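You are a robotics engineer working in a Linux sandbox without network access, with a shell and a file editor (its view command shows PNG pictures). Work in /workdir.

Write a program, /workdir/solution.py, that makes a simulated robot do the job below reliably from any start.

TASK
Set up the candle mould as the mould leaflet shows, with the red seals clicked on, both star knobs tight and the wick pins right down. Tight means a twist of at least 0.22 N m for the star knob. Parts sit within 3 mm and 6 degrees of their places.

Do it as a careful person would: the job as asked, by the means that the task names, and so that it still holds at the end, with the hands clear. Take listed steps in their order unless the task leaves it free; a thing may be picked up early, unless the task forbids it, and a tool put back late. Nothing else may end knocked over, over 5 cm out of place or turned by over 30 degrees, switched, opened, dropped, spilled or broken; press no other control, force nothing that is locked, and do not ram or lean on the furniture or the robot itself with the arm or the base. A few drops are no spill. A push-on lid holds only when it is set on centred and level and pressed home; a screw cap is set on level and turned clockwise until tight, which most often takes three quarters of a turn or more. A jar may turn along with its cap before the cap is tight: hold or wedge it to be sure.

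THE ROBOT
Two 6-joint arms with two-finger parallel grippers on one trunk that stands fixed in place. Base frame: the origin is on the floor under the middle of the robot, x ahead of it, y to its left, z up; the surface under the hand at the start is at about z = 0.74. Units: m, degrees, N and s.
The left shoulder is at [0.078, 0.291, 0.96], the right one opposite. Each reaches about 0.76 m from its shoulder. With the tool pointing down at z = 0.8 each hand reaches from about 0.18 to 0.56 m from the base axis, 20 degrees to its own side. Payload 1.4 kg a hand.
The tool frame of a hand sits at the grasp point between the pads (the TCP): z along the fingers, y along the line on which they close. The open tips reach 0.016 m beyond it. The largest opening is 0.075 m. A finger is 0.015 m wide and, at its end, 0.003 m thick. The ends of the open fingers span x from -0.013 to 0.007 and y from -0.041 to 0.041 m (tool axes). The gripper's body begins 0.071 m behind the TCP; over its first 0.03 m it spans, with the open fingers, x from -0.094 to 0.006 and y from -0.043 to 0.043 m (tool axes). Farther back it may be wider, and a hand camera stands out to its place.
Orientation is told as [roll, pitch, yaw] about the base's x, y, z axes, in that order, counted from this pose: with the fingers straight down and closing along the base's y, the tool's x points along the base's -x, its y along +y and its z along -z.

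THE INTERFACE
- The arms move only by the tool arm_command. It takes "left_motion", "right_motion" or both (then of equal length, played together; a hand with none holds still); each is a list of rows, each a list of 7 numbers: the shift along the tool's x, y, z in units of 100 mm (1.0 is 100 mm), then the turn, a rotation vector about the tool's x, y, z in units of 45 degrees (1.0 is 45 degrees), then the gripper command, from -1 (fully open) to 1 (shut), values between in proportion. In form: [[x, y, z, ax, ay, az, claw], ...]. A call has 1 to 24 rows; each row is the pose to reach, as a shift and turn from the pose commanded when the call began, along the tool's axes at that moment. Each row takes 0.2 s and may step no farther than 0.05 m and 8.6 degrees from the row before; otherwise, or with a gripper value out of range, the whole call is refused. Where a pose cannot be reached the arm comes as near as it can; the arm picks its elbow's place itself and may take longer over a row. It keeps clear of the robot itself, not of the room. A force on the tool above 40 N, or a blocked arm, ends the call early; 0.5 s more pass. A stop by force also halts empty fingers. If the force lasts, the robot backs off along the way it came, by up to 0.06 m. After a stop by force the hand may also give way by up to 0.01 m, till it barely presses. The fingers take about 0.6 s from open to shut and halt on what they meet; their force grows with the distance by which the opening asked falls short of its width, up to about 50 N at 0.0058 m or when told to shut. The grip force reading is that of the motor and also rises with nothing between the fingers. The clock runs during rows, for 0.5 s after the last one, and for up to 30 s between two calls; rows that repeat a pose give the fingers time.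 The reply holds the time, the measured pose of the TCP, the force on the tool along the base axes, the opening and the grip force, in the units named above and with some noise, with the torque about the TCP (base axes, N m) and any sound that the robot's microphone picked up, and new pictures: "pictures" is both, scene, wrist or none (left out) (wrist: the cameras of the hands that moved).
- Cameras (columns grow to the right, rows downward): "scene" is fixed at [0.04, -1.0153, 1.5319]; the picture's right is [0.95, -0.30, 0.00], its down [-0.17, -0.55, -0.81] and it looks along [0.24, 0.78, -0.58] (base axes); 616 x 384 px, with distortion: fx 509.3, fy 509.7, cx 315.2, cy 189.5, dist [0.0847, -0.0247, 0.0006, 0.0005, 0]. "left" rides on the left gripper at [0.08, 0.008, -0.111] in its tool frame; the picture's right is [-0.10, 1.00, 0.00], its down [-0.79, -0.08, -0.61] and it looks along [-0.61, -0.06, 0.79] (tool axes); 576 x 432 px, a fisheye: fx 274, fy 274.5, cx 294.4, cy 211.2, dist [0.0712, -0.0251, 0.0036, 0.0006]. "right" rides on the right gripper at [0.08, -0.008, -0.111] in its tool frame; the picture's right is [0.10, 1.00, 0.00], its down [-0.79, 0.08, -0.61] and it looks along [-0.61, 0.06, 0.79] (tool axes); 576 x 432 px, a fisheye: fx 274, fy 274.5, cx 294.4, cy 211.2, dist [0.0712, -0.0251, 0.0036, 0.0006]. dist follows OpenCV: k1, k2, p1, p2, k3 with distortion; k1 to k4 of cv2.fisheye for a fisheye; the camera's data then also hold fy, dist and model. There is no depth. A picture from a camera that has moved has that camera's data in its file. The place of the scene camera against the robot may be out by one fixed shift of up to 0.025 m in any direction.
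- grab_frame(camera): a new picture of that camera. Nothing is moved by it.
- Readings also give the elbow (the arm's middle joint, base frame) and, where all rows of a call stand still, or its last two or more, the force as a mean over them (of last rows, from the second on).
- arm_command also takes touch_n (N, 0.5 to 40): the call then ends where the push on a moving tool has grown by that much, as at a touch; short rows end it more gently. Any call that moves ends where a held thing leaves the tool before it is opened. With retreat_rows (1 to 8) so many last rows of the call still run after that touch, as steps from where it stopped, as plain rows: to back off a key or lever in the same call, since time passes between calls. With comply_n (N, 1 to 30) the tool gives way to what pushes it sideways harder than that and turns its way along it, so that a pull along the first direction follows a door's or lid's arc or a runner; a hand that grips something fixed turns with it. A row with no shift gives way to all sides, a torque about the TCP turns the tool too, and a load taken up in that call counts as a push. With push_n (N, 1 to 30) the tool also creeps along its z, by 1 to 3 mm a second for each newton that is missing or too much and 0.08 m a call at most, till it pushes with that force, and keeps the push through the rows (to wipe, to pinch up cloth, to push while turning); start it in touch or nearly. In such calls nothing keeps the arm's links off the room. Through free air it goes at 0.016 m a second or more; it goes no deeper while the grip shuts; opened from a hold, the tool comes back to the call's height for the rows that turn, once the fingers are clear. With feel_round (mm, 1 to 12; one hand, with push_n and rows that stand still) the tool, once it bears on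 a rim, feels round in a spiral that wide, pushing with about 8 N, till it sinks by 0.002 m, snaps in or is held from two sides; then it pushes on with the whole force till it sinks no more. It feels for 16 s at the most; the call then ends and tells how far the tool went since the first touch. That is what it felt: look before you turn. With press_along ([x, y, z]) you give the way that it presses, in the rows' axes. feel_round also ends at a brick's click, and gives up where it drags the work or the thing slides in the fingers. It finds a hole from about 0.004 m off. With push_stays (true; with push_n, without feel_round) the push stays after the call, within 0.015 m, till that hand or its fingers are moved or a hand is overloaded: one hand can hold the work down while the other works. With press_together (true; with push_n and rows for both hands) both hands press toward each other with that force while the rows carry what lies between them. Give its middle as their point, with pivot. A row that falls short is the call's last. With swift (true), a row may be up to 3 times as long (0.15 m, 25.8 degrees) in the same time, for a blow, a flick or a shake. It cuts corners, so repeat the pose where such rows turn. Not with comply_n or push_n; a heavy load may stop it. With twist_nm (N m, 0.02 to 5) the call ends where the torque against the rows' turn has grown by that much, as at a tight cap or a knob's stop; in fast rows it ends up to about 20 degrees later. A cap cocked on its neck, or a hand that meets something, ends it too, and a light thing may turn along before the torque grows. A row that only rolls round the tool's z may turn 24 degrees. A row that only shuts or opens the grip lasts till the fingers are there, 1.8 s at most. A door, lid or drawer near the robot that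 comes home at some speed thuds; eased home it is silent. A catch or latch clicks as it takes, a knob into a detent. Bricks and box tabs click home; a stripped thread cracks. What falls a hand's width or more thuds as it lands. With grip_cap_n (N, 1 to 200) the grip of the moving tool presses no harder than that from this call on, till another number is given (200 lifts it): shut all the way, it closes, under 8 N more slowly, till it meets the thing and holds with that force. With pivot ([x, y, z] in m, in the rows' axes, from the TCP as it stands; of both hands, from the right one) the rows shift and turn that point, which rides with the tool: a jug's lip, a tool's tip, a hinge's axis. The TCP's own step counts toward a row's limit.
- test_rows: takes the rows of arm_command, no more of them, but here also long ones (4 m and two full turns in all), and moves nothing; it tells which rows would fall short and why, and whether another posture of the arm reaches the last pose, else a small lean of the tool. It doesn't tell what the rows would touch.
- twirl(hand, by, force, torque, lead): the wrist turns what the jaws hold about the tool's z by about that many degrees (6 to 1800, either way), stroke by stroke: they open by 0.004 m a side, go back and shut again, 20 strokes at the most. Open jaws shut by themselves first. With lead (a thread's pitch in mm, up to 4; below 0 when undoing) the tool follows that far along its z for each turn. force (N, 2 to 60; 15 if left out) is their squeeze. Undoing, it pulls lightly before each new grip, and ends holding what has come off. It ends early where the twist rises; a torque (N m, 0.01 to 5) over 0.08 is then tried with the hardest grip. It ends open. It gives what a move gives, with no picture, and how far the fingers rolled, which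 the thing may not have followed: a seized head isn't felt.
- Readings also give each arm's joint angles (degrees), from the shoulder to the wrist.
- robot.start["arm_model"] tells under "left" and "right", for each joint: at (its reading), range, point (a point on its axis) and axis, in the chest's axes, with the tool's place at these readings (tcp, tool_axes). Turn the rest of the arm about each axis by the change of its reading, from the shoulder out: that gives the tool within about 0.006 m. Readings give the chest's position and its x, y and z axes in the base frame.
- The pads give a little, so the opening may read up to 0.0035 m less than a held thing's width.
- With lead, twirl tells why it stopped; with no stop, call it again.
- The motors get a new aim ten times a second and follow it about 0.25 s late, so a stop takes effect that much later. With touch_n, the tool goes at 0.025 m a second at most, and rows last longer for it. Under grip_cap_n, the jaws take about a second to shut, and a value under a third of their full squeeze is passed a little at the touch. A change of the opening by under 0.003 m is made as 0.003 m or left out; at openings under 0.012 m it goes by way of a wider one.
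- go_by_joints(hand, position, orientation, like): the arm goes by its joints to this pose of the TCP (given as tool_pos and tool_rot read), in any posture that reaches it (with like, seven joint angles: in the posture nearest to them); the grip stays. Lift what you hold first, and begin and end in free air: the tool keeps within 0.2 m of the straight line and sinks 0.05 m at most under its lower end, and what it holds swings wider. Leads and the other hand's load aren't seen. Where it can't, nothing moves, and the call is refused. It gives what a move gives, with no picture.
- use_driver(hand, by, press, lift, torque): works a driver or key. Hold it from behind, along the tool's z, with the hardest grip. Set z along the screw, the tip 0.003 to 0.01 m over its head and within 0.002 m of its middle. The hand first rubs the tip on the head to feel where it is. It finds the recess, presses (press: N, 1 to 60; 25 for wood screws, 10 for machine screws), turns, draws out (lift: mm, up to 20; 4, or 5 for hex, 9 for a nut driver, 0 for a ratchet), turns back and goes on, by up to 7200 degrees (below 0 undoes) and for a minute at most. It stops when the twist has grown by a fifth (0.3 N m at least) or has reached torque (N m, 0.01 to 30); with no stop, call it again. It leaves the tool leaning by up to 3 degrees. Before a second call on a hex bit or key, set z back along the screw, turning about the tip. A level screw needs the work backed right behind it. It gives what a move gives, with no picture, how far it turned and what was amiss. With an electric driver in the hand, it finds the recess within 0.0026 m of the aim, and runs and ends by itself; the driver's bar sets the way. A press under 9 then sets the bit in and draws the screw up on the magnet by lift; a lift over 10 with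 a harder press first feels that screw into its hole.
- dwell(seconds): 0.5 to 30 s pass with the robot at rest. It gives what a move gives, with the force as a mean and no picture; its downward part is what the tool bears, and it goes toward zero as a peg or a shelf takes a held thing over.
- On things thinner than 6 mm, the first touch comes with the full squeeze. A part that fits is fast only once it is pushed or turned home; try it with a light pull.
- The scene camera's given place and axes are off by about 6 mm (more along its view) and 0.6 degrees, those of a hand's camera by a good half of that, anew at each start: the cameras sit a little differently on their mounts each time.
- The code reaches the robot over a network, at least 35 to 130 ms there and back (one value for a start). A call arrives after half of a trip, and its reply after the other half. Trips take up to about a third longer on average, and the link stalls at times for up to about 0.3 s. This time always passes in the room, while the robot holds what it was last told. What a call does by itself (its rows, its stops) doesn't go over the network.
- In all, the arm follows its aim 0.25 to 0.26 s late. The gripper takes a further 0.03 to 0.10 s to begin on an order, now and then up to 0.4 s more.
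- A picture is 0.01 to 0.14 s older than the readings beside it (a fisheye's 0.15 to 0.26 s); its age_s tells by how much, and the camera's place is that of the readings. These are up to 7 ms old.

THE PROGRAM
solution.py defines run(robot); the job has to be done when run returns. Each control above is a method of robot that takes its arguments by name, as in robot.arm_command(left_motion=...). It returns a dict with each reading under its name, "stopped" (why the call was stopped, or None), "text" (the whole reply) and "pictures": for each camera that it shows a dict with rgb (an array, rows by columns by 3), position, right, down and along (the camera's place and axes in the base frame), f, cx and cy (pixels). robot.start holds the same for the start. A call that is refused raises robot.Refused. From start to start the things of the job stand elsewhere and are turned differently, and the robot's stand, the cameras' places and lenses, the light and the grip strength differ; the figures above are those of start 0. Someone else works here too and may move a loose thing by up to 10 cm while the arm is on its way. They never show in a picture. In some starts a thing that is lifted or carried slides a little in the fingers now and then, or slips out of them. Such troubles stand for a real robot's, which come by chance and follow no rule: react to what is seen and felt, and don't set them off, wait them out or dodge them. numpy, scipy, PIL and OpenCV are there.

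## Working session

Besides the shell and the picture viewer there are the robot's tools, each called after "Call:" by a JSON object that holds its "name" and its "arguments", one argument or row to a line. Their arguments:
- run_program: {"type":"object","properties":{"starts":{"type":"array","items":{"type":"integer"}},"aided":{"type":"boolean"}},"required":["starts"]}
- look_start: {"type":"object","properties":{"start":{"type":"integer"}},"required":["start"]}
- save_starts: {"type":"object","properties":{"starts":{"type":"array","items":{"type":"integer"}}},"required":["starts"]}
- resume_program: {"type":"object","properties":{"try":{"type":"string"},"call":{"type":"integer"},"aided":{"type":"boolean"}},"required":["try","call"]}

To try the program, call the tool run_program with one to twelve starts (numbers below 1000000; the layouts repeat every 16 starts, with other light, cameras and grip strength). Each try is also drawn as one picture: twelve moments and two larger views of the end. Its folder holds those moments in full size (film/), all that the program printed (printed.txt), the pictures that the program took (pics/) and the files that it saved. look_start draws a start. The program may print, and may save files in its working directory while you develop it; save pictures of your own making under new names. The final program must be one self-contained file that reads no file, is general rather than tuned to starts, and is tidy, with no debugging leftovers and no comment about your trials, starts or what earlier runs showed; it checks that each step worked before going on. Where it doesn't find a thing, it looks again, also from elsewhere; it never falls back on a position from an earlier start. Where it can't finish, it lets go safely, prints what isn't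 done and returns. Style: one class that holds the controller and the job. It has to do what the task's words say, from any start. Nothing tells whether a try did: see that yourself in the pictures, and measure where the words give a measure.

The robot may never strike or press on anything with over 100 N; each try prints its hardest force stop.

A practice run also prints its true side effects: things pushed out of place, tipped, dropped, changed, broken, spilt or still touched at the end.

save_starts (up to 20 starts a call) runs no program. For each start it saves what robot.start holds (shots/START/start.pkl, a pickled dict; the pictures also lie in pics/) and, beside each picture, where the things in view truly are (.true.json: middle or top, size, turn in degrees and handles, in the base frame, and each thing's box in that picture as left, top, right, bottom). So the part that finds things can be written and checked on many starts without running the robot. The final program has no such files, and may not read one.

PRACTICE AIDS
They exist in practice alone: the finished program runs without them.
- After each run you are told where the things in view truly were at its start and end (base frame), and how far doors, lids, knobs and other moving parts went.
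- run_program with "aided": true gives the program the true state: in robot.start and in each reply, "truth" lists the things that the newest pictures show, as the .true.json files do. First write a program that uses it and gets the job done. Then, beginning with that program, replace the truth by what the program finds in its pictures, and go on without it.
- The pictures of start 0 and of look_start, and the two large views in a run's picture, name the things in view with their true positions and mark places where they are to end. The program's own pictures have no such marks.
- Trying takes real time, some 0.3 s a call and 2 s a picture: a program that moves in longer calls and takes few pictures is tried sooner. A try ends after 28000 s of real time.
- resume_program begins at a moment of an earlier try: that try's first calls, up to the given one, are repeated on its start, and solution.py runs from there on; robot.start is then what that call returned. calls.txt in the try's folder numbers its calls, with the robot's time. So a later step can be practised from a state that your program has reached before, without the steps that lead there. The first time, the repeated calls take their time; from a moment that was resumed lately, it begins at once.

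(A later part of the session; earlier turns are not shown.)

View /workdir/v/a.png

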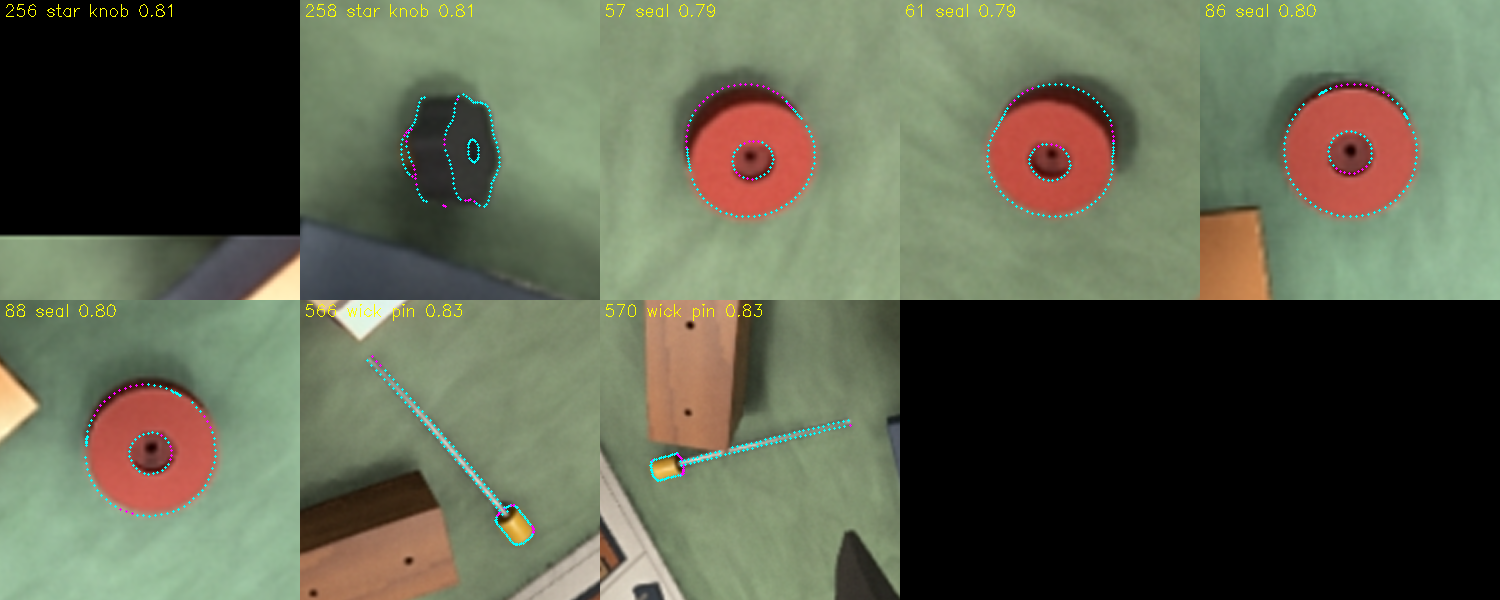

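```bash
cd /workdir && wc -l src/*.py && cat build.sh && cat src/a_geo.py
```

```text
  401 src/a_geo.py
  324 src/b_shapes.py
  725 src/c_job.py
 1450 total
#!/bin/bash
# build.sh            -> solution.py with harness;  build.sh RUN CALL -> with replay;  build.sh final -> clean
cd /workdir
cat src/a_geo.py src/b_shapes.py src/c_job.py > solution.py
[ "$1" = final ] && exit 0
cat dev/harness.py >> solution.py
[ -n "$1" ] && echo "REPLAY = ('$1', $2)" >> solution.py
[ -f dev/extra.py ] && cat dev/extra.py >> solution.py
python3 -c "import ast;ast.parse(open('solution.py').read())"
"""Set up the candle mould: seals, tubes, pouring plate, star knobs, wick bar, wick pins.

The arms' readings are some degrees out, so each arm is first calibrated against the mould base
as its hand camera sees it. From then on all poses are in the mould's frame: the origin is on the
table under the middle of the base, x points away from the robot, y along the base, z up.
Parts are measured by fitting their edges to the hand pictures, on the table and in the fingers.
"""
from functools import lru_cache
from itertools import groupby, permutations, product
from types import SimpleNamespace as Record

import cv2
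import numpy as np
from scipy.optimize import least_squares
from scipy.spatial import ConvexHull
from scipy.spatial.transform import Rotation

MM = 0.001
DEG = np.pi / 180
X, Y, Z = np.eye(3)
DOWN = np.diag([-1.0, 1.0, -1.0])
SIDE = {"left": 1, "right": -1}
TABLE_Z = 0.74
OPEN = 0.075
TIP = 0.0155


# ---------------------------------------------------------------- poses and arm kinematics

def pose(position=(0, 0, 0), axes=np.eye(3)):
    T = np.eye(4)
    T[:3, :3], T[:3, 3] = axes, position
    return T


def inverse(T):
    return pose(-T[:3, :3].T @ T[:3, 3], T[:3, :3].T)


def apply(T, points):
    return np.asarray(points) @ T[:3, :3].T + T[:3, 3]


def turn(vector):
    return cv2.Rodrigues(np.array(vector, float))[0]


def twist(six):
    return pose(six[:3], turn(six[3:6]))


def untwist(T):
    return np.r_[T[:3, 3], Rotation.from_matrix(T[:3, :3]).as_rotvec()]


def blend(A, B, share):
    return A @ twist(share * untwist(inverse(A) @ B))


def shifted(T, shift):
    return pose(T[:3, 3] + shift, T[:3, :3])


def turned(T, vector, about):
    """T turned about an axis through the point `about`."""
    return pose(about, turn(vector)) @ pose(-np.asarray(about)) @ T


def flat(x, y, z=0.0, yaw=0.0):
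    return pose((x, y, z), turn(yaw * Z))


def heading(T):
    return np.arctan2(T[1, 0], T[0, 0])


def slant(T):
    return np.arccos(np.clip(T[2, 2], -1, 1))


def pointing(yaw, tilt=0.0, roll=0.0):
    """Tool axes: the fingers point down, tilted away from the camera, which looks toward yaw."""
    return turn(yaw * Z) @ turn(-tilt * Y) @ turn(roll * X) @ DOWN


def spread(xy, z, tilt, yaw):
    """Standard deviations of a pose, from millimetres and degrees."""
    return np.array([xy * MM, xy * MM, z * MM, tilt * DEG, tilt * DEG, yaw * DEG])


UPPER_ARM = 0.264
FOREARM = np.array([0.245, 0.0, 0.06])
WRIST_DROP = 0.074
WRIST_TO_TCP = np.array([-0.044, 0.0, -0.1663])
JOINT_LOW = np.array([-140, -80, 0, -84, 8, -114]) * DEG
JOINT_HIGH = np.array([165, 112, 158, 84, 172, 114]) * DEG
# With a straighter elbow the forces that are read mean nothing.
FULL_STRETCH = 0.511


def arm_root(hand):
    return np.array([0.06, 0.3 * SIDE[hand], 0.96])


def forward(hand, q):
    """The tool pose at the joint angles q, in the robot's frame."""
    side = SIDE[hand]
    swing, pitch = turn(-side * q[0] * Z), turn((q[1] + q[2] + q[3] - np.pi) * Y)
    wrist = (0.02 * X + turn(q[1] * Y) @ (UPPER_ARM * Z) + turn((q[1] + q[2] - np.pi / 2) * Y) @ FOREARM
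             - pitch @ (WRIST_DROP * Z))
    axes = swing @ pitch @ turn(side * (q[4] - np.pi / 2) * X) @ turn(side * q[5] * Z)
    return pose(arm_root(hand) + swing @ wrist + axes @ WRIST_TO_TCP, axes @ DOWN)


def joints(hand, T):
    """The joint angles for a tool pose; the elbow comes out straight if it is too far."""
    side, axes = SIDE[hand], T[:3, :3] @ DOWN
    wrist = T[:3, 3] - axes @ WRIST_TO_TCP - arm_root(hand)
    swing = np.arctan2(wrist[1], wrist[0])
    M = turn(-swing * Z) @ axes
    pitch, lean, roll = np.arctan2(M[0, 2], M[2, 2]), np.arcsin(-M[1, 2]), np.arctan2(M[1, 0], M[1, 1])
    out = np.hypot(wrist[0], wrist[1]) + WRIST_DROP * np.sin(pitch) - 0.02
    up = wrist[2] + WRIST_DROP * np.cos(pitch)
    a, b = UPPER_ARM, np.linalg.norm(FOREARM)
    bend = np.arccos(np.clip((out ** 2 + up ** 2 - a * a - b * b) / (2 * a * b), -1, 1))
    shoulder = np.arctan2(out, up) - np.arctan2(b * np.sin(bend), a + b * np.cos(bend))
    elbow = bend + np.arctan2(FOREARM[2], FOREARM[0])
    return np.array([-side * swing, shoulder, elbow, pitch + np.pi - shoulder - elbow,
                     np.pi / 2 + side * lean, side * roll])


# ---------------------------------------------------------------- convex solids

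def solid(corners):
    corners = np.array(corners, float)
    planes = np.unique(ConvexHull(corners).equations.round(6), axis=0)
    return Record(corners=corners, planes=planes)


def block(x0, x1, y0, y1, z0, z1):
    return solid([(x, y, z) for x in (x0, x1) for y in (y0, y1) for z in (z0, z1)])


def column(y, z0, z1, r0, r1=None):
    angles = np.arange(16) * np.pi / 8
    return solid([(r * np.cos(a), y + r * np.sin(a), z) for a in angles for r, z in ((r0, z0), (r1 or r0, z1))])


def surface(solids, step=5 * MM):
    """Points all over the faces of the solids."""
    points = []
    for body in solids:
        for corners in body.corners[ConvexHull(body.corners).simplices]:
            n = int(np.linalg.norm(corners - np.roll(corners, 1, 0), axis=1).max() / step) + 1
            points.append(np.array([(i, j, n - i - j) for i in range(n + 1) for j in range(n + 1 - i)]) / n @ corners)
    points = np.vstack(points)
    return points[np.unique((points / step).round(), axis=0, return_index=True)[1]]


def hidden(points, eye, solids, margin):
    """Which points the solids, grown by margin, hide from the eye."""
    out = np.zeros(len(points), bool)
    for body in solids:
        normals, offsets = body.planes[:, :3], body.planes[:, 3] - margin
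        start, end = points @ normals.T + offsets, normals @ eye + offsets
        crossing = start / np.where(np.abs(start - end) < 1e-9, 1e-9, start - end)
        enter = np.where(start > 0, crossing, 0).max(1)
        leave = np.where(end > 0, crossing, 1).min(1)
        out |= (enter < leave) & ~((start > 0) & (end > 0)).any(1)
    return out


def clearance(points, solids):
    """A lower bound of the distance between the points and the solids."""
    return min((points @ b.planes[:, :3].T + b.planes[:, 3]).max(1).min(initial=1.0) for b in solids)


FINGER_SECTIONS = ((-0.011, 0.0055, 0.003, TIP), (-0.034, 0.0055, 0.009, -0.009),
                   (-0.060, 0.0055, 0.020, -0.034), (-0.094, 0.0055, 0.027, -0.050),
                   (-0.094, 0.0055, 0.027, -0.075))
HAND_BODY = [block(-0.094, 0.006, -0.046, 0.046, -0.101, -0.061), block(-0.080, -0.010, -0.036, 0.036, -0.25, -0.10)]
CAMERA_BODY = [block(0.0, 0.080, -0.018, 0.018, -0.135, -0.115), block(0.062, 0.108, -0.026, 0.026, -0.145, -0.100)]
LINE_OF_SIGHT = [solid([(0.08, side * 0.012, -0.111) for side in (-1, 1)]
                       + [(x, side * 0.018, z) for x, z in ((0.012, -0.04), (0.04, -0.015)) for side in (-1, 1)])]


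@lru_cache(maxsize=None)
def finger_solids(width_mm):
    half = width_mm * MM / 2
    return [solid([(x, side * (half + y), z) for x0, x1, thick, z in pair for x in (x0, x1) for y in (0, thick)])
            for side in (-1, 1) for pair in zip(FINGER_SECTIONS, FINGER_SECTIONS[1:])]


def hand_solids(width):
    return finger_solids(round(width / MM)) + HAND_BODY


@lru_cache(maxsize=None)
def hand_points(width):
    return surface(hand_solids(width) + CAMERA_BODY, 25 * MM)


ROBOT_BODY = [block(-0.2, 0.162, -0.5, 0.5, 0.6, 0.85)] + [
    solid(column(0, -0.16, 0.12, 0.075).corners + arm_root(hand)) for hand in SIDE]


def slack(hand, q, width=0.0):
    """How far the arm is from a joint's end, from its full stretch, or from the robot's body (2 mm a degree)."""
    stretch = np.linalg.norm(UPPER_ARM * Z + turn((q[2] - np.pi / 2) * Y) @ FOREARM)
    angle = min((q - JOINT_LOW).min(), (JOINT_HIGH - q).min(), (FULL_STRETCH - stretch) * DEG / (2 * MM))
    if angle <= 0:
        return angle
    return min(angle, clearance(apply(forward(hand, q), hand_points(width)), ROBOT_BODY) * DEG / (2 * MM))


# ---------------------------------------------------------------- pictures and edge fitting

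# A cue is the direction in which the colour inside an edge differs from the colour outside it.
ANY = np.zeros(3)
LIGHT = np.array([0.3, 0.59, 0.11])
DARK = -LIGHT
RED = np.array([1.0, -1.0, 0.0])
BLUE = np.array([0.0, -1.0, 1.0])
GREY = np.array([0.7, -1.4, 0.7])
YELLOW = np.array([0.5, 0.5, -1.0])
BLUR = 0.5
# How many pixels away edges are sought, round by round.
NEAR, WIDE, FAR = (5, 3, 2, 1.5), (10, 7, 5, 3, 2, 1.5), (14, 10, 7, 5, 3, 2, 1.5)


def make_view(picture, hand, width):
    """A hand picture with its lens and its read pose; colours are relative to the table's mat."""
    rgb = cv2.GaussianBlur(picture["rgb"].astype(np.float32), (0, 0), 0.6)
    green = (rgb[..., 1] > 1.08 * np.maximum(rgb[..., 0], rgb[..., 2])) & (rgb[..., 1] > 60)
    mat = np.median(rgb[green], axis=0) if green.sum() > 500 else np.array([105, 135, 100], np.float32)
    u, _, vt = np.linalg.svd(np.array([picture["right"], picture["down"], picture["along"]]).T)
    return Record(hand=hand, width=width, colour=rgb / mat, mat=mat, read=pose(picture["position"], u @ vt),
                  focus=np.array([picture["f"], picture["fy"]]), centre=np.array([picture["cx"], picture["cy"]]),
                  warp=np.r_[np.asarray(picture["dist"])[3::-1], 1.0], camera=None, tool=None, held=[])


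def project(view, points):
    """Pixels of points that are given in the camera's frame."""
    radius = np.hypot(points[..., 0], points[..., 1]) + 1e-12
    angle = np.arctan2(radius, points[..., 2])
    bent = angle * np.polyval(view.warp, np.minimum(angle, 1.6) ** 2)
    return points[..., :2] * (bent / radius)[..., None] * view.focus + view.centre


def rays(view, pixels):
    offset = (np.asarray(pixels, float) - view.centre) / view.focus
    bent = np.linalg.norm(offset, axis=-1) + 1e-12
    angle = bent
    for _ in range(8):
        angle = bent / np.polyval(view.warp, angle ** 2)
    return np.concatenate([offset * (np.sin(angle) / bent)[..., None], np.cos(angle)[..., None]], -1)


def sample(image, pixels):
    pixels = pixels.astype(np.float32)
    return cv2.remap(image, pixels[..., 0], pixels[..., 1], cv2.INTER_CUBIC, borderMode=cv2.BORDER_REPLICATE)


def in_picture(view, pixels):
    size = np.array(view.colour.shape[1::-1])
    return ((pixels > 3) & (pixels < size - 4)).all(-1) & (np.linalg.norm(pixels - view.centre, axis=-1) < 296)


def segment(a, b, cue, step=3 * MM):
    """Edge points as rows of position, tangent and cue; the inside is to the left of the tangent."""
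    a, b = np.array(a, float), np.array(b, float)
    length = np.linalg.norm(b - a)
    count = max(2, round(length / step))
    points = a + (np.arange(count)[:, None] + 0.5) / count * (b - a)
    return np.hstack([points, np.tile(np.r_[(b - a) / length, cue], (count, 1))])


def ring(y, z, radius, cue, step=2 * MM, lobes=0, depth=0.0):
    angles = np.linspace(0, 2 * np.pi, max(14, round(2 * np.pi * radius / step)), endpoint=False)
    r, slope = radius - depth * (np.cos(lobes * angles) + 1), depth * lobes * np.sin(lobes * angles)
    out, along = (np.c_[np.cos(a), np.sin(a), 0 * a] for a in (angles, angles + np.pi / 2))
    tangents = along + out * (slope / r)[:, None]
    tangents /= np.linalg.norm(tangents, axis=1)[:, None]
    return np.hstack([out * r[:, None] + (0, y, z), tangents, np.tile(cue, (len(angles), 1))])


def flanks(eye, y, z0, z1, r0, r1, cue, step=3 * MM):
    """The two outline edges of an upright cylinder or cone."""
    toward = eye[:2] - (0, y)
    at_eye = r0 + (r1 - r0) * (eye[2] - z0) / (z1 - z0)
    opening = np.arccos(np.clip(at_eye / (np.linalg.norm(toward) + 1e-9), -1, 1))
    edges = []
    for side in (1, -1):
        angle = np.arctan2(toward[1], toward[0]) + side * opening
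        ends = [(r * np.cos(angle), y + r * np.sin(angle), z) for r, z in ((r0, z0), (r1, z1))]
        edges.append(segment(*ends[::side], cue, step))
    return np.vstack(edges)


def rectangle(half_x, half_y, z, cue):
    corners = [(half_x, -half_y, z), (half_x, half_y, z), (-half_x, half_y, z), (-half_x, -half_y, z)]
    return np.vstack([segment(corners[i - 1], corners[i], cue) for i in range(4)])


def facing(edges, eye):
    """For the level edges of an upright wall: how squarely the wall's outside faces the eye."""
    toward = eye - edges[:, :3]
    return np.cross(edges[:, 3:6], toward)[:, 2] / -np.linalg.norm(toward, axis=1)


def reverse(edges):
    return edges * (1, 1, 1, -1, -1, -1, 1, 1, 1)


def outline(eye, top, foot, crease=None):
    """The parts of a body's top and foot edges that bound it as seen from the eye, and its crease from above."""
    above, below = eye[2] > top[0, 2], eye[2] < foot[0, 2]
    near_top, near_foot = facing(top, eye) > 0.03, facing(foot, eye) > 0.03
    edges = [top[~near_top] if above else reverse(top[near_top]), reverse(foot[~near_foot]) if below else foot[near_foot]]
    return np.vstack(edges + ([crease[facing(crease, eye) > 0.2]] if above and crease is not None else []))


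def drum(eye, z0, z1, r0, r1, cue, step=2 * MM):
    """The whole outline of a cylinder or cone."""
    ends = outline(eye, ring(0, z1, r1, cue, step), ring(0, z0, r0, cue, step))
    return np.vstack([ends, flanks(eye, 0, z0, z1, r0, r1, cue, 1.3 * step)])


def visible_edges(view, shape, T, others):
    """The edges of a shape at pose T that nothing hides; others are (solids, pose) pairs."""
    eye = apply(inverse(T), view.camera[:3, 3])
    edges = (shape.fallen.edges if shape.fallen and T[2, 2] < 0.9 else shape.edges)(eye)
    edges = edges[in_picture(view, project(view, apply(inverse(view.camera) @ T, edges[:, :3])))]
    edges = edges[~hidden(edges[:, :3], eye, shape.solids if len(shape.solids) > 1 else [], -0.4 * MM)]
    for solids, place, margin in [(hand_solids(view.width), view.tool, 1.0 * MM), *view.held, *others]:
        to_other = inverse(place) @ T
        edges = edges[~hidden(apply(to_other, edges[:, :3]), apply(to_other, eye), solids, margin)]
    return edges


def edge_profiles(view, M, edges, reach):
    """Pixels, inward normals, and the edge strength at each offset along the normals."""
    pixels = project(view, apply(M, edges[:, :3]))
    tangents = project(view, apply(M, edges[:, :3] + 1e-4 * edges[:, 3:6])) - pixels
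    tangents /= np.linalg.norm(tangents, axis=1)[:, None] + 1e-12
    normals = np.c_[tangents[:, 1], -tangents[:, 0]]
    offsets = np.arange(-reach - 1, reach + 1.01, 0.25)
    lines = pixels[:, None] + offsets[:, None] * normals[:, None]
    colours = sum(sample(view.colour, lines + along * tangents[:, None]) for along in (-0.8, 0, 0.8)) / 3
    change = colours[:, 4:] - colours[:, :-4]
    cues = edges[:, 6:9]
    strength = np.where(cues.any(1)[:, None], np.einsum("nsc,nc->ns", change, cues),
                        np.linalg.norm(change, axis=2) / np.sqrt(3))
    return pixels, normals, offsets[2:-2], strength


def match_edges(view, M, edges, reach):
    """For each edge point the best edge in the picture: its pixel, the normal and a weight."""
    pixels, normals, offsets, strength = edge_profiles(view, M, edges, reach)
    peaks = np.zeros_like(strength)
    middle = strength[:, 1:-1]
    peaks[:, 1:-1] = middle * ((middle >= strength[:, 2:]) & (middle > strength[:, :-2]))
    peaks = np.maximum(peaks, 0) * np.exp(-(offsets / reach) ** 2)
    rows, best = np.arange(len(edges)), np.clip(peaks.argmax(1), 1, len(offsets) - 2)
    a, b, c = (strength[rows, best + k] for k in (-1, 0, 1))
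    found = offsets[best] + 0.25 * np.clip(0.5 * (a - c) / (a - 2 * b + c - 1e-9), -1, 1)
    return pixels + found[:, None] * normals, normals, np.clip((peaks[rows, best] - 0.01) / 0.03, 0, 1)


def fit(views, shape, guess, sigma, about=None, reaches=NEAR, others=(), start=None):
    """Fit a shape's pose to the pictures; sigma holds it near the guess, in the frame `about`.

    A seventh unknown takes up the blur, which moves all edges inward or outward alike.
    Gives the pose, its covariance, the share of the visible edge points found, and their number.
    """
    about = guess if about is None else about
    inside = inverse(about) @ guess
    state = np.zeros(7) if start is None else np.r_[untwist(inverse(about) @ start @ inverse(inside)), 0.0]
    prior = np.diag(1 / np.r_[sigma, BLUR] ** 2)
    for reach in reaches:
        T, terms = about @ twist(state) @ inside, []
        for view in views:
            edges = visible_edges(view, shape, T, others)
            edges = edges[edges[:, 6:].any(1) | (reach < 6)]
            if len(edges):
                terms.append((view, edges, *match_edges(view, inverse(view.camera) @ T, edges, reach)))
        for _ in range(3):
            normal, slope, hits, seen = prior.copy(), prior @ state, 0.0, 0
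            probes = [about @ twist(state[:6] + step) @ inside for step in np.vstack([np.zeros(6), 1e-6 * np.eye(6)])]
            for view, edges, found, normals, weight in terms:
                to_camera, signed = inverse(view.camera), edges[:, 6:].any(1)
                miss = [((project(view, apply(to_camera @ P, edges[:, :3])) - found) * normals).sum(1) for P in probes]
                J = np.c_[(np.array(miss[1:]) - miss[0]).T / 1e-6, signed]
                error = miss[0] + state[6] * signed
                trust = weight / (1 + (4 * error / reach) ** 2) / (0.45 * reach) ** 2
                normal += J.T @ (J * trust[:, None])
                slope += J.T @ (trust * error)
                hits, seen = hits + (weight * (np.abs(error) < 0.9)).sum(), seen + len(edges)
            state = state - np.linalg.solve(normal, slope)
    return Record(pose=about @ twist(state) @ inside, covariance=np.linalg.inv(normal)[:6, :6],
                  score=hits / max(seen, 1), seen=seen, blur=state[6])
```

```bash
cd /workdir && cat src/b_shapes.py
```

```text
# ---------------------------------------------------------------- the parts

# Each part's origin is under its middle; z is up and y runs along it.
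STUDS = (30 * MM, -30 * MM)
POSTS = (93 * MM, -93 * MM)
BASE_TOP = 13 * MM
STUD_TOP = 18.7 * MM
SHOULDER = 93.6 * MM
THREAD_TOP = 109.5 * MM
PILOT_TOP = 133 * MM
PLATE_FLOOR = 5 * MM
KNOB_DOWN = 100.3 * MM


def base_edges(eye):
    cue = (BLUE + DARK) / 2
    edges = [outline(eye, rectangle(40.5 * MM, 110.3 * MM, 12.2 * MM, cue), rectangle(39.8 * MM, 109.9 * MM, 3.1 * MM, cue),
                     rectangle(39 * MM, 109.2 * MM, 12.8 * MM, LIGHT))]
    edges += [ring(y, STUD_TOP, 5.8 * MM, LIGHT) for y in STUDS]
    for y in POSTS:
        edges += [flanks(eye, y, BASE_TOP, SHOULDER, 6.3 * MM, 6.3 * MM, ANY), ring(y, SHOULDER, 6.2 * MM, LIGHT),
                  flanks(eye, y, SHOULDER, THREAD_TOP, 2.6 * MM, 2.6 * MM, ANY, 2 * MM),
                  flanks(eye, y, THREAD_TOP, PILOT_TOP - 3 * MM, 2.1 * MM, 2.1 * MM, ANY, 2 * MM)]
    return np.vstack(edges)


def seal_edges(eye):
    edges = [drum(eye, 0, 19.7 * MM, 21 * MM, 19.85 * MM, RED)]
    if eye[2] - 9.3 * MM > 0.6 * np.hypot(*eye[:2]):
        edges.append(ring(0, 9.3 * MM, 1.7 * MM, DARK))
    if eye[2] < 0:
        edges.append(reverse(ring(0, 0, 6.8 * MM, DARK, 1.5 * MM)))
    return np.vstack(edges)


def tube_edges(eye):
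    return np.vstack([ring(0, 80 * MM, 25 * MM, LIGHT), ring(0, 80 * MM, 21.8 * MM, DARK),
                      flanks(eye, 0, 10 * MM, 78 * MM, 25 * MM, 25 * MM, ANY)])


def lying_tube_edges(eye):
    return drum(eye, 0, 80 * MM, 25 * MM, 25 * MM, (GREY + LIGHT) / 2)


def plate_edges(eye):
    cue = (RED + YELLOW) / 2
    floor, foot = (rectangle(29 * MM, 106 * MM, z, cue) for z in (PLATE_FLOOR, 0))
    ends = np.abs(floor[:, 1]) > 59 * MM
    rim = rectangle(29 * MM, 58.4 * MM, 14 * MM, cue)
    edges = [outline(eye, np.vstack([floor[ends], rim[np.abs(rim[:, 4]) > 0.5]]), foot),
             rectangle(29 * MM, 58.4 * MM, 14 * MM, ANY)[np.abs(rim[:, 3]) > 0.5]]
    edges += [ring(y, PLATE_FLOOR, 20 * MM, ANY) for y in STUDS]
    edges += [ring(y, PLATE_FLOOR, 3.5 * MM, ANY, 1 * MM) for y in POSTS]
    return np.vstack(edges)


def knob_edges(eye):
    top, foot, crease = (ring(0, z * MM, 16.75 * MM, cue, 1.5 * MM, 6, 1.28 * MM)
                         for z, cue in ((19.8, DARK), (7.8, DARK), (19.8, ANY)))
    edges = [outline(eye, top, foot, crease)]
    return np.vstack(edges + [ring(0, 19.8 * MM, 3.2 * MM, DARK, 1 * MM)] * int(eye[2] > 20 * MM))


def fallen_knob_edges(eye):
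    return np.vstack([knob_edges(eye), drum(eye, 0, 8 * MM, 7 * MM, 7 * MM, (RED + YELLOW) / 2, 1.5 * MM)])


def bar_edges(eye):
    top, foot = rectangle(9 * MM, 106 * MM, 12 * MM, (RED + 3 * LIGHT) / 3), rectangle(9 * MM, 106 * MM, 0, RED)
    edges = [outline(eye, top, foot, rectangle(9 * MM, 106 * MM, 12 * MM, LIGHT))]
    edges += [ring(y, 12 * MM, 1.9 * MM, DARK, 0.8 * MM) for y in STUDS]
    edges += [ring(y, 12 * MM, 2.7 * MM, ANY, 0.8 * MM) for y in POSTS]
    return np.vstack(edges)


def pin_edges(eye):
    return np.vstack([drum(eye, 112 * MM, 128.3 * MM, 6.8 * MM, 6.8 * MM, YELLOW, 1.2 * MM),
                      flanks(eye, 0, 2 * MM, 112 * MM, 1.45 * MM, 1.45 * MM, ANY)])


def stand_edges(eye):
    top, foot = (rectangle(22.5 * MM, 45 * MM, z, RED) for z in (45 * MM, 0))
    return outline(eye, top, foot, rectangle(22.5 * MM, 45 * MM, 45 * MM, LIGHT))


def face(size, colour, tolerance):
    """What a thing is searched for by: its top face's half width, half length (0 if round) and height.

    Its colour there is the brightness and the ratios of red and of blue to green, against the mat's.
    """
    return Record(size=np.array(size) * MM, colour=np.log(colour), tolerance=np.array(tolerance))


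def kind(name, edges, solids, top_face, long=False, rest=0.0):
    points = surface(solids)
    return Record(name=name, edges=edges, solids=solids, points=points, top=points[:, 2].max(), face=top_face,
                  long=long, rest=rest, core=np.zeros(3), fallen=None)


def handling(shape, width, low, rise, ys, z, gap, proud, push):
    """How a part is gripped (its width, the height of the fingertips on it), how far it is lifted straight,
    where it belongs on the mould, how far above that it is lined up, how far above that it may come
    to rest before it is pressed home, and with what force that is done."""
    vars(shape).update(width=width * MM, low=low * MM, rise=rise * MM, gap=gap * MM, proud=proud * MM, push=push,
                       places=[flat(0, y, z * MM) for y in ys])


def toppling(shape, core, pitches, headings, edges=None, top_face=None):
    """Where on its axis a round part is gripped when it has fallen, the pitches at which it may then lie,
    from how many headings it is fitted, and how it looks."""
    shape.core = core * MM * Z
    shape.fallen = Record(pitches=np.array(pitches) * DEG, headings=headings, edges=edges or shape.edges,
                          face=top_face or shape.face)


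def fallen_poses(shape, spot):
    """The ways in which a round part may lie on the table with its core over the spot."""
    for pitch in shape.fallen.pitches:
        axes = turn(pitch * Y)
        lying = pose((-axes[0] @ shape.core, 0, -(shape.points @ axes[2]).min()), axes)
        for yaw in np.linspace(0, 2 * np.pi, shape.fallen.headings if pitch < 3 else 1, endpoint=False):
            yield spot @ flat(0, 0, 0, yaw) @ lying


BASE = kind("mould base", base_edges,
            [block(-39.5 * MM, 39.5 * MM, -109.5 * MM, 109.5 * MM, 3 * MM, 12.5 * MM)]
            + [column(y, 0, STUD_TOP, 5.7 * MM) for y in STUDS]
            + [column(y, 0, z, r * MM) for y in POSTS for z, r in ((SHOULDER, 6.3), (THREAD_TOP, 2.9), (PILOT_TOP, 2.2))],
            face((40, 110, 12), (0.8, 1.06, 1.43), (0.5, 0.08, 0.1)), long=True)
SEAL = kind("seal", seal_edges, [column(0, 0, 19.7 * MM, 21 * MM, 19.85 * MM)],
            face((20, 0, 19), (0.44, 3.05, 1.03), (0.6, 0.25, 0.15)))
TUBE = kind("tube", tube_edges, [column(0, 0, 80 * MM, 25 * MM)], face((20, 0, 80), (0.28, 1.07, 1.07), (0.35, 0.15, 0.2)))
PLATE = kind("pouring plate", plate_edges,
             [block(-29 * MM, 29 * MM, -106 * MM, 106 * MM, 0, PLATE_FLOOR)]
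             + [block(x * MM, (x + 2.6) * MM, -58.5 * MM, 58.4 * MM, 0, 14 * MM) for x in (-29, 26.4)]
             + [block(-29 * MM, 29 * MM, y * MM, (y + 2.6) * MM, 0, 14 * MM) for y in (-58.4, 55.8)],
             face((29, 106, 6), (0.8, 1.85, 0.76), (0.8, 0.2, 0.14)), long=True)
KNOB = kind("star knob", knob_edges, [column(0, 8 * MM, 20 * MM, 15.5 * MM), column(0, 0, 8 * MM, 7 * MM)],
            face((15, 0, 18), (0.45, 1.19, 1.24), (0.55, 0.1, 0.12)))
BAR = kind("wick bar", bar_edges, [block(-9 * MM, 9 * MM, -106 * MM, 106 * MM, 0, 12 * MM)],
           face((9, 106, 12), (1.25, 1.39, 0.92), (0.35, 0.1, 0.1)), long=True)
PIN = kind("wick pin", pin_edges, [column(0, 0, 112 * MM, 1.45 * MM), column(0, 112 * MM, 129 * MM, 6.8 * MM)],
           face((7, 0, 10), (0.95, 1.5, 0.47), (0.6, 0.16, 0.3)), rest=6 * MM)
STAND = kind("pin block", stand_edges, [block(-22.5 * MM, 22.5 * MM, -45 * MM, 45 * MM, 0, 45 * MM)],
             face((22.5, 45, 45), (0.75, 1.72, 0.86), (0.6, 0.12, 0.12)), long=True)

handling(SEAL, width=42, low=5, rise=20, ys=STUDS, z=13.2, gap=9.5, proud=7, push=28)
handling(TUBE, width=50, low=60, rise=20, ys=STUDS, z=13.6, gap=23.5, proud=7.5, push=9)
handling(PLATE, width=58, low=3, rise=30, ys=[0], z=94.5, gap=43, proud=4, push=7)
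handling(KNOB, width=34, low=6, rise=20, ys=POSTS, z=106, gap=31, proud=4, push=3)
handling(BAR, width=18, low=2.5, rise=25, ys=[0], z=119.7, gap=17, proud=5, push=7)
handling(PIN, width=14, low=115, rise=54, ys=STUDS, z=19.8, gap=116, proud=7, push=12)

toppling(SEAL, core=10, pitches=(93, 180), headings=12)
toppling(TUBE, core=40, pitches=(90,), headings=1, edges=lying_tube_edges,
         top_face=face((40, 19, 42), (1.25, 1.25, 1.3), (0.6, 0.14, 0.16)))
toppling(KNOB, core=14, pitches=(40, 90, 180), headings=12, edges=fallen_knob_edges)
toppling(PIN, core=120, pitches=(87,), headings=36)


# ---------------------------------------------------------------- searching the table

CELL = 2 * MM
WORK_AREA = np.array([-0.30, 0.26, -0.46, 0.46])
MATS = (((1, 1, 1), (0.9, 0.09, 0.12)), ((0.7, 0.95, 1.55), (0.9, 0.15, 0.2)))


def open_sight(view):
    """A mask of the pixels that the hand and the lens's rim leave free."""
    pixels = np.stack(np.meshgrid(np.arange(1.5, view.colour.shape[1], 4), np.arange(1.5, view.colour.shape[0], 4)), -1)
    to_tool = inverse(view.tool) @ view.camera
    far = apply(to_tool, rays(view, pixels).reshape(-1, 3))
    covered = hidden(far, to_tool[:3, 3], hand_solids(view.width), 3 * MM).reshape(pixels.shape[:2])
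    free = (in_picture(view, pixels) & ~covered).astype(np.float32)
    return cv2.resize(free, view.colour.shape[1::-1], interpolation=cv2.INTER_NEAREST)


def likeness(view, colour, tolerance):
    logs = np.log(np.maximum(view.colour, 0.02))
    features = logs[..., [1, 0, 2]] - logs[..., 1:2] * np.float32((0, 1, 1))
    return np.exp(-0.5 * (((features - colour) / tolerance) ** 2).sum(-1) ** 2 / 3).astype(np.float32)


def table_grid(area, z):
    x, y = np.meshgrid(np.arange(area[0], area[1], CELL), np.arange(area[2], area[3], CELL), indexing="ij")
    return np.stack([x, y, np.full_like(x, z)], -1)


def chart(views, grid, colour, tolerance):
    """How like the colour the grid's points look, as a mean over the views that see them from above."""
    total, weights = 0.0, 0.005
    for view in views:
        pixels = project(view, apply(inverse(view.camera), grid)).astype(np.float32)
        offset = view.camera[:3, 3] - grid
        steep = np.clip(offset[..., 2] / np.linalg.norm(offset, axis=-1) - 0.4, 0, 1)
        weight = cv2.remap(open_sight(view), pixels, None, cv2.INTER_NEAREST) * steep ** 2
        total = total + weight * cv2.remap(likeness(view, colour, tolerance), pixels, None, cv2.INTER_LINEAR)
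        weights = weights + weight
    return np.float32(total / weights)


def find_clutter(views, parts):
    """Points on whatever else stands around the mats; it is taken to rise as steeply as the leaflet."""
    grid = table_grid(WORK_AREA + (-0.1, 0.15, -0.1, 0.1), 0)
    taken = np.uint8(sum(chart(views, grid, np.log(colour), tolerance) for colour, tolerance in MATS) < 0.2)
    for part in parts:
        corners = (apply(part.pose, part.shape.points)[:, 1::-1] - grid[0, 0, 1::-1]) / CELL
        hull = cv2.convexHull(np.int32(corners))
        cv2.polylines(cv2.fillConvexPoly(taken, hull, 0), [hull], True, 0, 10)
    taken = cv2.morphologyEx(taken, cv2.MORPH_OPEN, cv2.getStructuringElement(cv2.MORPH_ELLIPSE, (25, 25)))
    grid[..., 2] = np.minimum(22 * MM + 1.4 * CELL * cv2.distanceTransform(taken, cv2.DIST_L2, 3), 0.28)
    return grid[::4, ::4][taken[::4, ::4] > 0]


def search(views, top_face, area, count):
    """Places in the area (x from, x to, y from, y to) that look like the face, the best first."""
    half_x, half_y, z = top_face.size
    grid = table_grid(area, z)
    like = chart(views, grid, top_face.colour, top_face.tolerance)
    size = int((np.hypot(half_x, half_y) + 10 * MM) / CELL)
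    x, y = np.mgrid[-size:size + 1, -size:size + 1] * CELL
    yaws, scores = np.arange(-90, 90, 3 if half_y else 180) * DEG, []
    for yaw in yaws:
        across, along = np.abs(x * np.cos(yaw) + y * np.sin(yaw)), np.abs(y * np.cos(yaw) - x * np.sin(yaw))
        outside = np.maximum(across - half_x, along - half_y) if half_y else np.hypot(x, y) - half_x
        inner, band = outside < 0, (outside > 3 * MM) & (outside < 9 * MM)
        scores.append(cv2.filter2D(like, -1, inner / inner.sum() - band / band.sum(), borderType=cv2.BORDER_CONSTANT))
    best, places = np.max(scores, 0), []
    while len(places) < count and best.max() > 0.15:
        i, j = np.unravel_index(best.argmax(), best.shape)
        places.append(flat(*grid[i, j, :2], 0, yaws[np.argmax([s[i, j] for s in scores])]))
        best[np.linalg.norm(grid - grid[i, j], axis=-1) < max(1.8 * half_x, 0.4 * half_y, 15 * MM)] = 0
    return places


# ---------------------------------------------------------------- arm calibration

# Unknowns of an arm: the place of the robot against the mould, joint offsets, the place of the hand.
ARM_PRIOR = np.r_[0.1, 0.1, 0.015, 1 * DEG, 1 * DEG, 10 * DEG, np.array([1, 0.5, 0.8, 2.5, 1.5, 2.5]) * DEG,
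                  spread(0.8, 1.5, 0.3, 0.3)]
ARM_SCATTER = spread(0.25, 0.3, 0.06, 0.06)
JOINT_PLAY = 0.1 * DEG
JOINT_SOFTNESS = np.array([0, 0.045, 0.03, 0.37, 0.8, 0]) * DEG
ROUGH_MOULD = pose((0.435, -0.15, TABLE_Z))


def sag(hand, q):
    """How far the joints give under the arm's weight; the sums are masses times lever arms."""
    side, pitch = SIDE[hand], turn((q[1] + q[2] + q[3] - np.pi) * Y)
    gripper = turn(side * (q[4] - np.pi / 2) * X) @ turn(side * q[5] * Z) @ (-0.012, 0, -0.047)
    wrist = pitch[0] @ (gripper + (0.0135, 0, -0.104))
    elbow = wrist + turn((q[1] + q[2] - np.pi / 2) * Y)[0] @ (0.5, 0, 0.143)
    torque = 9.81 * np.array([0, elbow + 0.855 * np.sin(q[1]), elbow, wrist, -side * gripper[1] * pitch[0, 0], 0])
    return JOINT_SOFTNESS * torque + JOINT_PLAY * np.tanh(torque / 0.08)


def hand_pose(hand, errors, q):
    """Where the fingers are in the mould's frame, if the joints read q."""
    q = q + errors[6:12]
    return twist(errors[:6]) @ inverse(ROUGH_MOULD) @ forward(hand, q + sag(hand, q)) @ twist(errors[12:])


def hand_angles(hand, errors, T):
    q = joints(hand, ROUGH_MOULD @ inverse(twist(errors[:6])) @ T @ inverse(twist(errors[12:])))
    return q - sag(hand, q) - errors[6:12]


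def calibrate(hand, errors, eye, sights):
    """The arm's errors that explain best where its camera saw the base: sights of angles, pose and weights."""
    def misfit(values):
        misses = [s.weights @ untwist(s.camera @ inverse(hand_pose(hand, values, s.angles) @ eye)) for s in sights]
        return np.concatenate([miss / (1 + miss @ miss / 20) ** 0.25 for miss in misses] + [values / ARM_PRIOR])
    return least_squares(misfit, errors, x_scale=ARM_PRIOR, max_nfev=8).x


def find_fingertips(views, eye):
    """The camera's true pose on the hand, from where the open fingers' tips show in its pictures."""
    light = np.percentile([view.colour[..., 1] for view in views], 70, axis=0).astype(np.float32)
    tips, pixels = np.array([(0.006, side * 0.0392, TIP) for side in (-1, 1)]), []
    for expected in project(views[0], apply(inverse(eye), tips)):
        grid = expected + np.stack(np.meshgrid(np.arange(-30, 30, 0.25), np.arange(-22, 30, 0.25)), -1)
        patch = sample(light, grid)
        labels = cv2.connectedComponents(np.uint8(patch < np.percentile(patch, (3, 70)).mean()))[1]
        finger = labels == np.bincount(labels[-1], minlength=2)[1:].argmax() + 1
        top = finger.any(1).argmax()
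        pixels.append((grid[top:top + 10][finger[top:top + 10]][:, 0].mean(), grid[top, 0, 1]))

    def misfit(error):
        seen = project(views[0], apply(inverse(eye @ twist(error)), tips))
        return np.r_[(seen - pixels).ravel() / 0.3, error / spread(2.5, 2.5, 0.35, 0.35)]
    return eye @ twist(least_squares(misfit, np.zeros(6), x_scale=MM).x)


# ---------------------------------------------------------------- the tip of a held pin

def find_pin_tip(view, T):
    """The pixel of the tip of the pin at about T, where the thin line of its shaft ends; None if unclear."""
    near, far = project(view, apply(inverse(view.camera) @ T, [(0, 0, 30 * MM), (0, 0, 0)]))
    along = (far - near) / np.linalg.norm(far - near)
    steps = np.arange(-40, 40, 0.25)
    line = far + steps[:, None] * along + np.array([-3, 0, 3])[:, None, None] * (-along[1], along[0])
    left, middle, right = np.sqrt(np.maximum(sample(view.colour, line), 0))
    ridge = np.minimum(*(np.linalg.norm(middle - side, axis=1) for side in (left, right)))
    ends = np.arange(36, len(steps) - 12)
    jump, *beside = (np.linalg.norm(colour[ends + 6] - colour[ends - 6], axis=1) for colour in (middle, left, right))
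    before = np.min([ridge[ends - back] for back in range(6, 37, 3)], axis=0)
    scores = np.minimum(before, jump - np.minimum(*beside)) - ridge[ends + 7]
    end = ends[(scores * np.exp(-0.5 * (steps[ends] / 20) ** 2)).argmax()]
    if scores[end - ends[0]] < 0.06:
        return None
    change = np.diff(middle[end - 10:end + 11], axis=0) @ (middle[end + 6] - middle[end - 6])
    weights = np.maximum(change - change.max() / 3, 0)
    return far + (weights @ (steps[end - 10:end + 10] + 0.125) / weights.sum() - 1.4) * along


def pin_toward(view, T, pixel):
    """The pin's pose T, swung about its head till its tip shows at the pixel."""
    length = 120 * MM
    head, eye, ray = apply(T, length * Z), view.camera[:3, 3], view.camera[:3, :3] @ rays(view, pixel)
    nearest = eye + ray * (ray @ (head - eye))
    tip = nearest + ray * np.sqrt(max(0, length ** 2 - (head - nearest) @ (head - nearest)))
    return turned(T, np.cross(T[:3, 2], (head - tip) / length), head)
```

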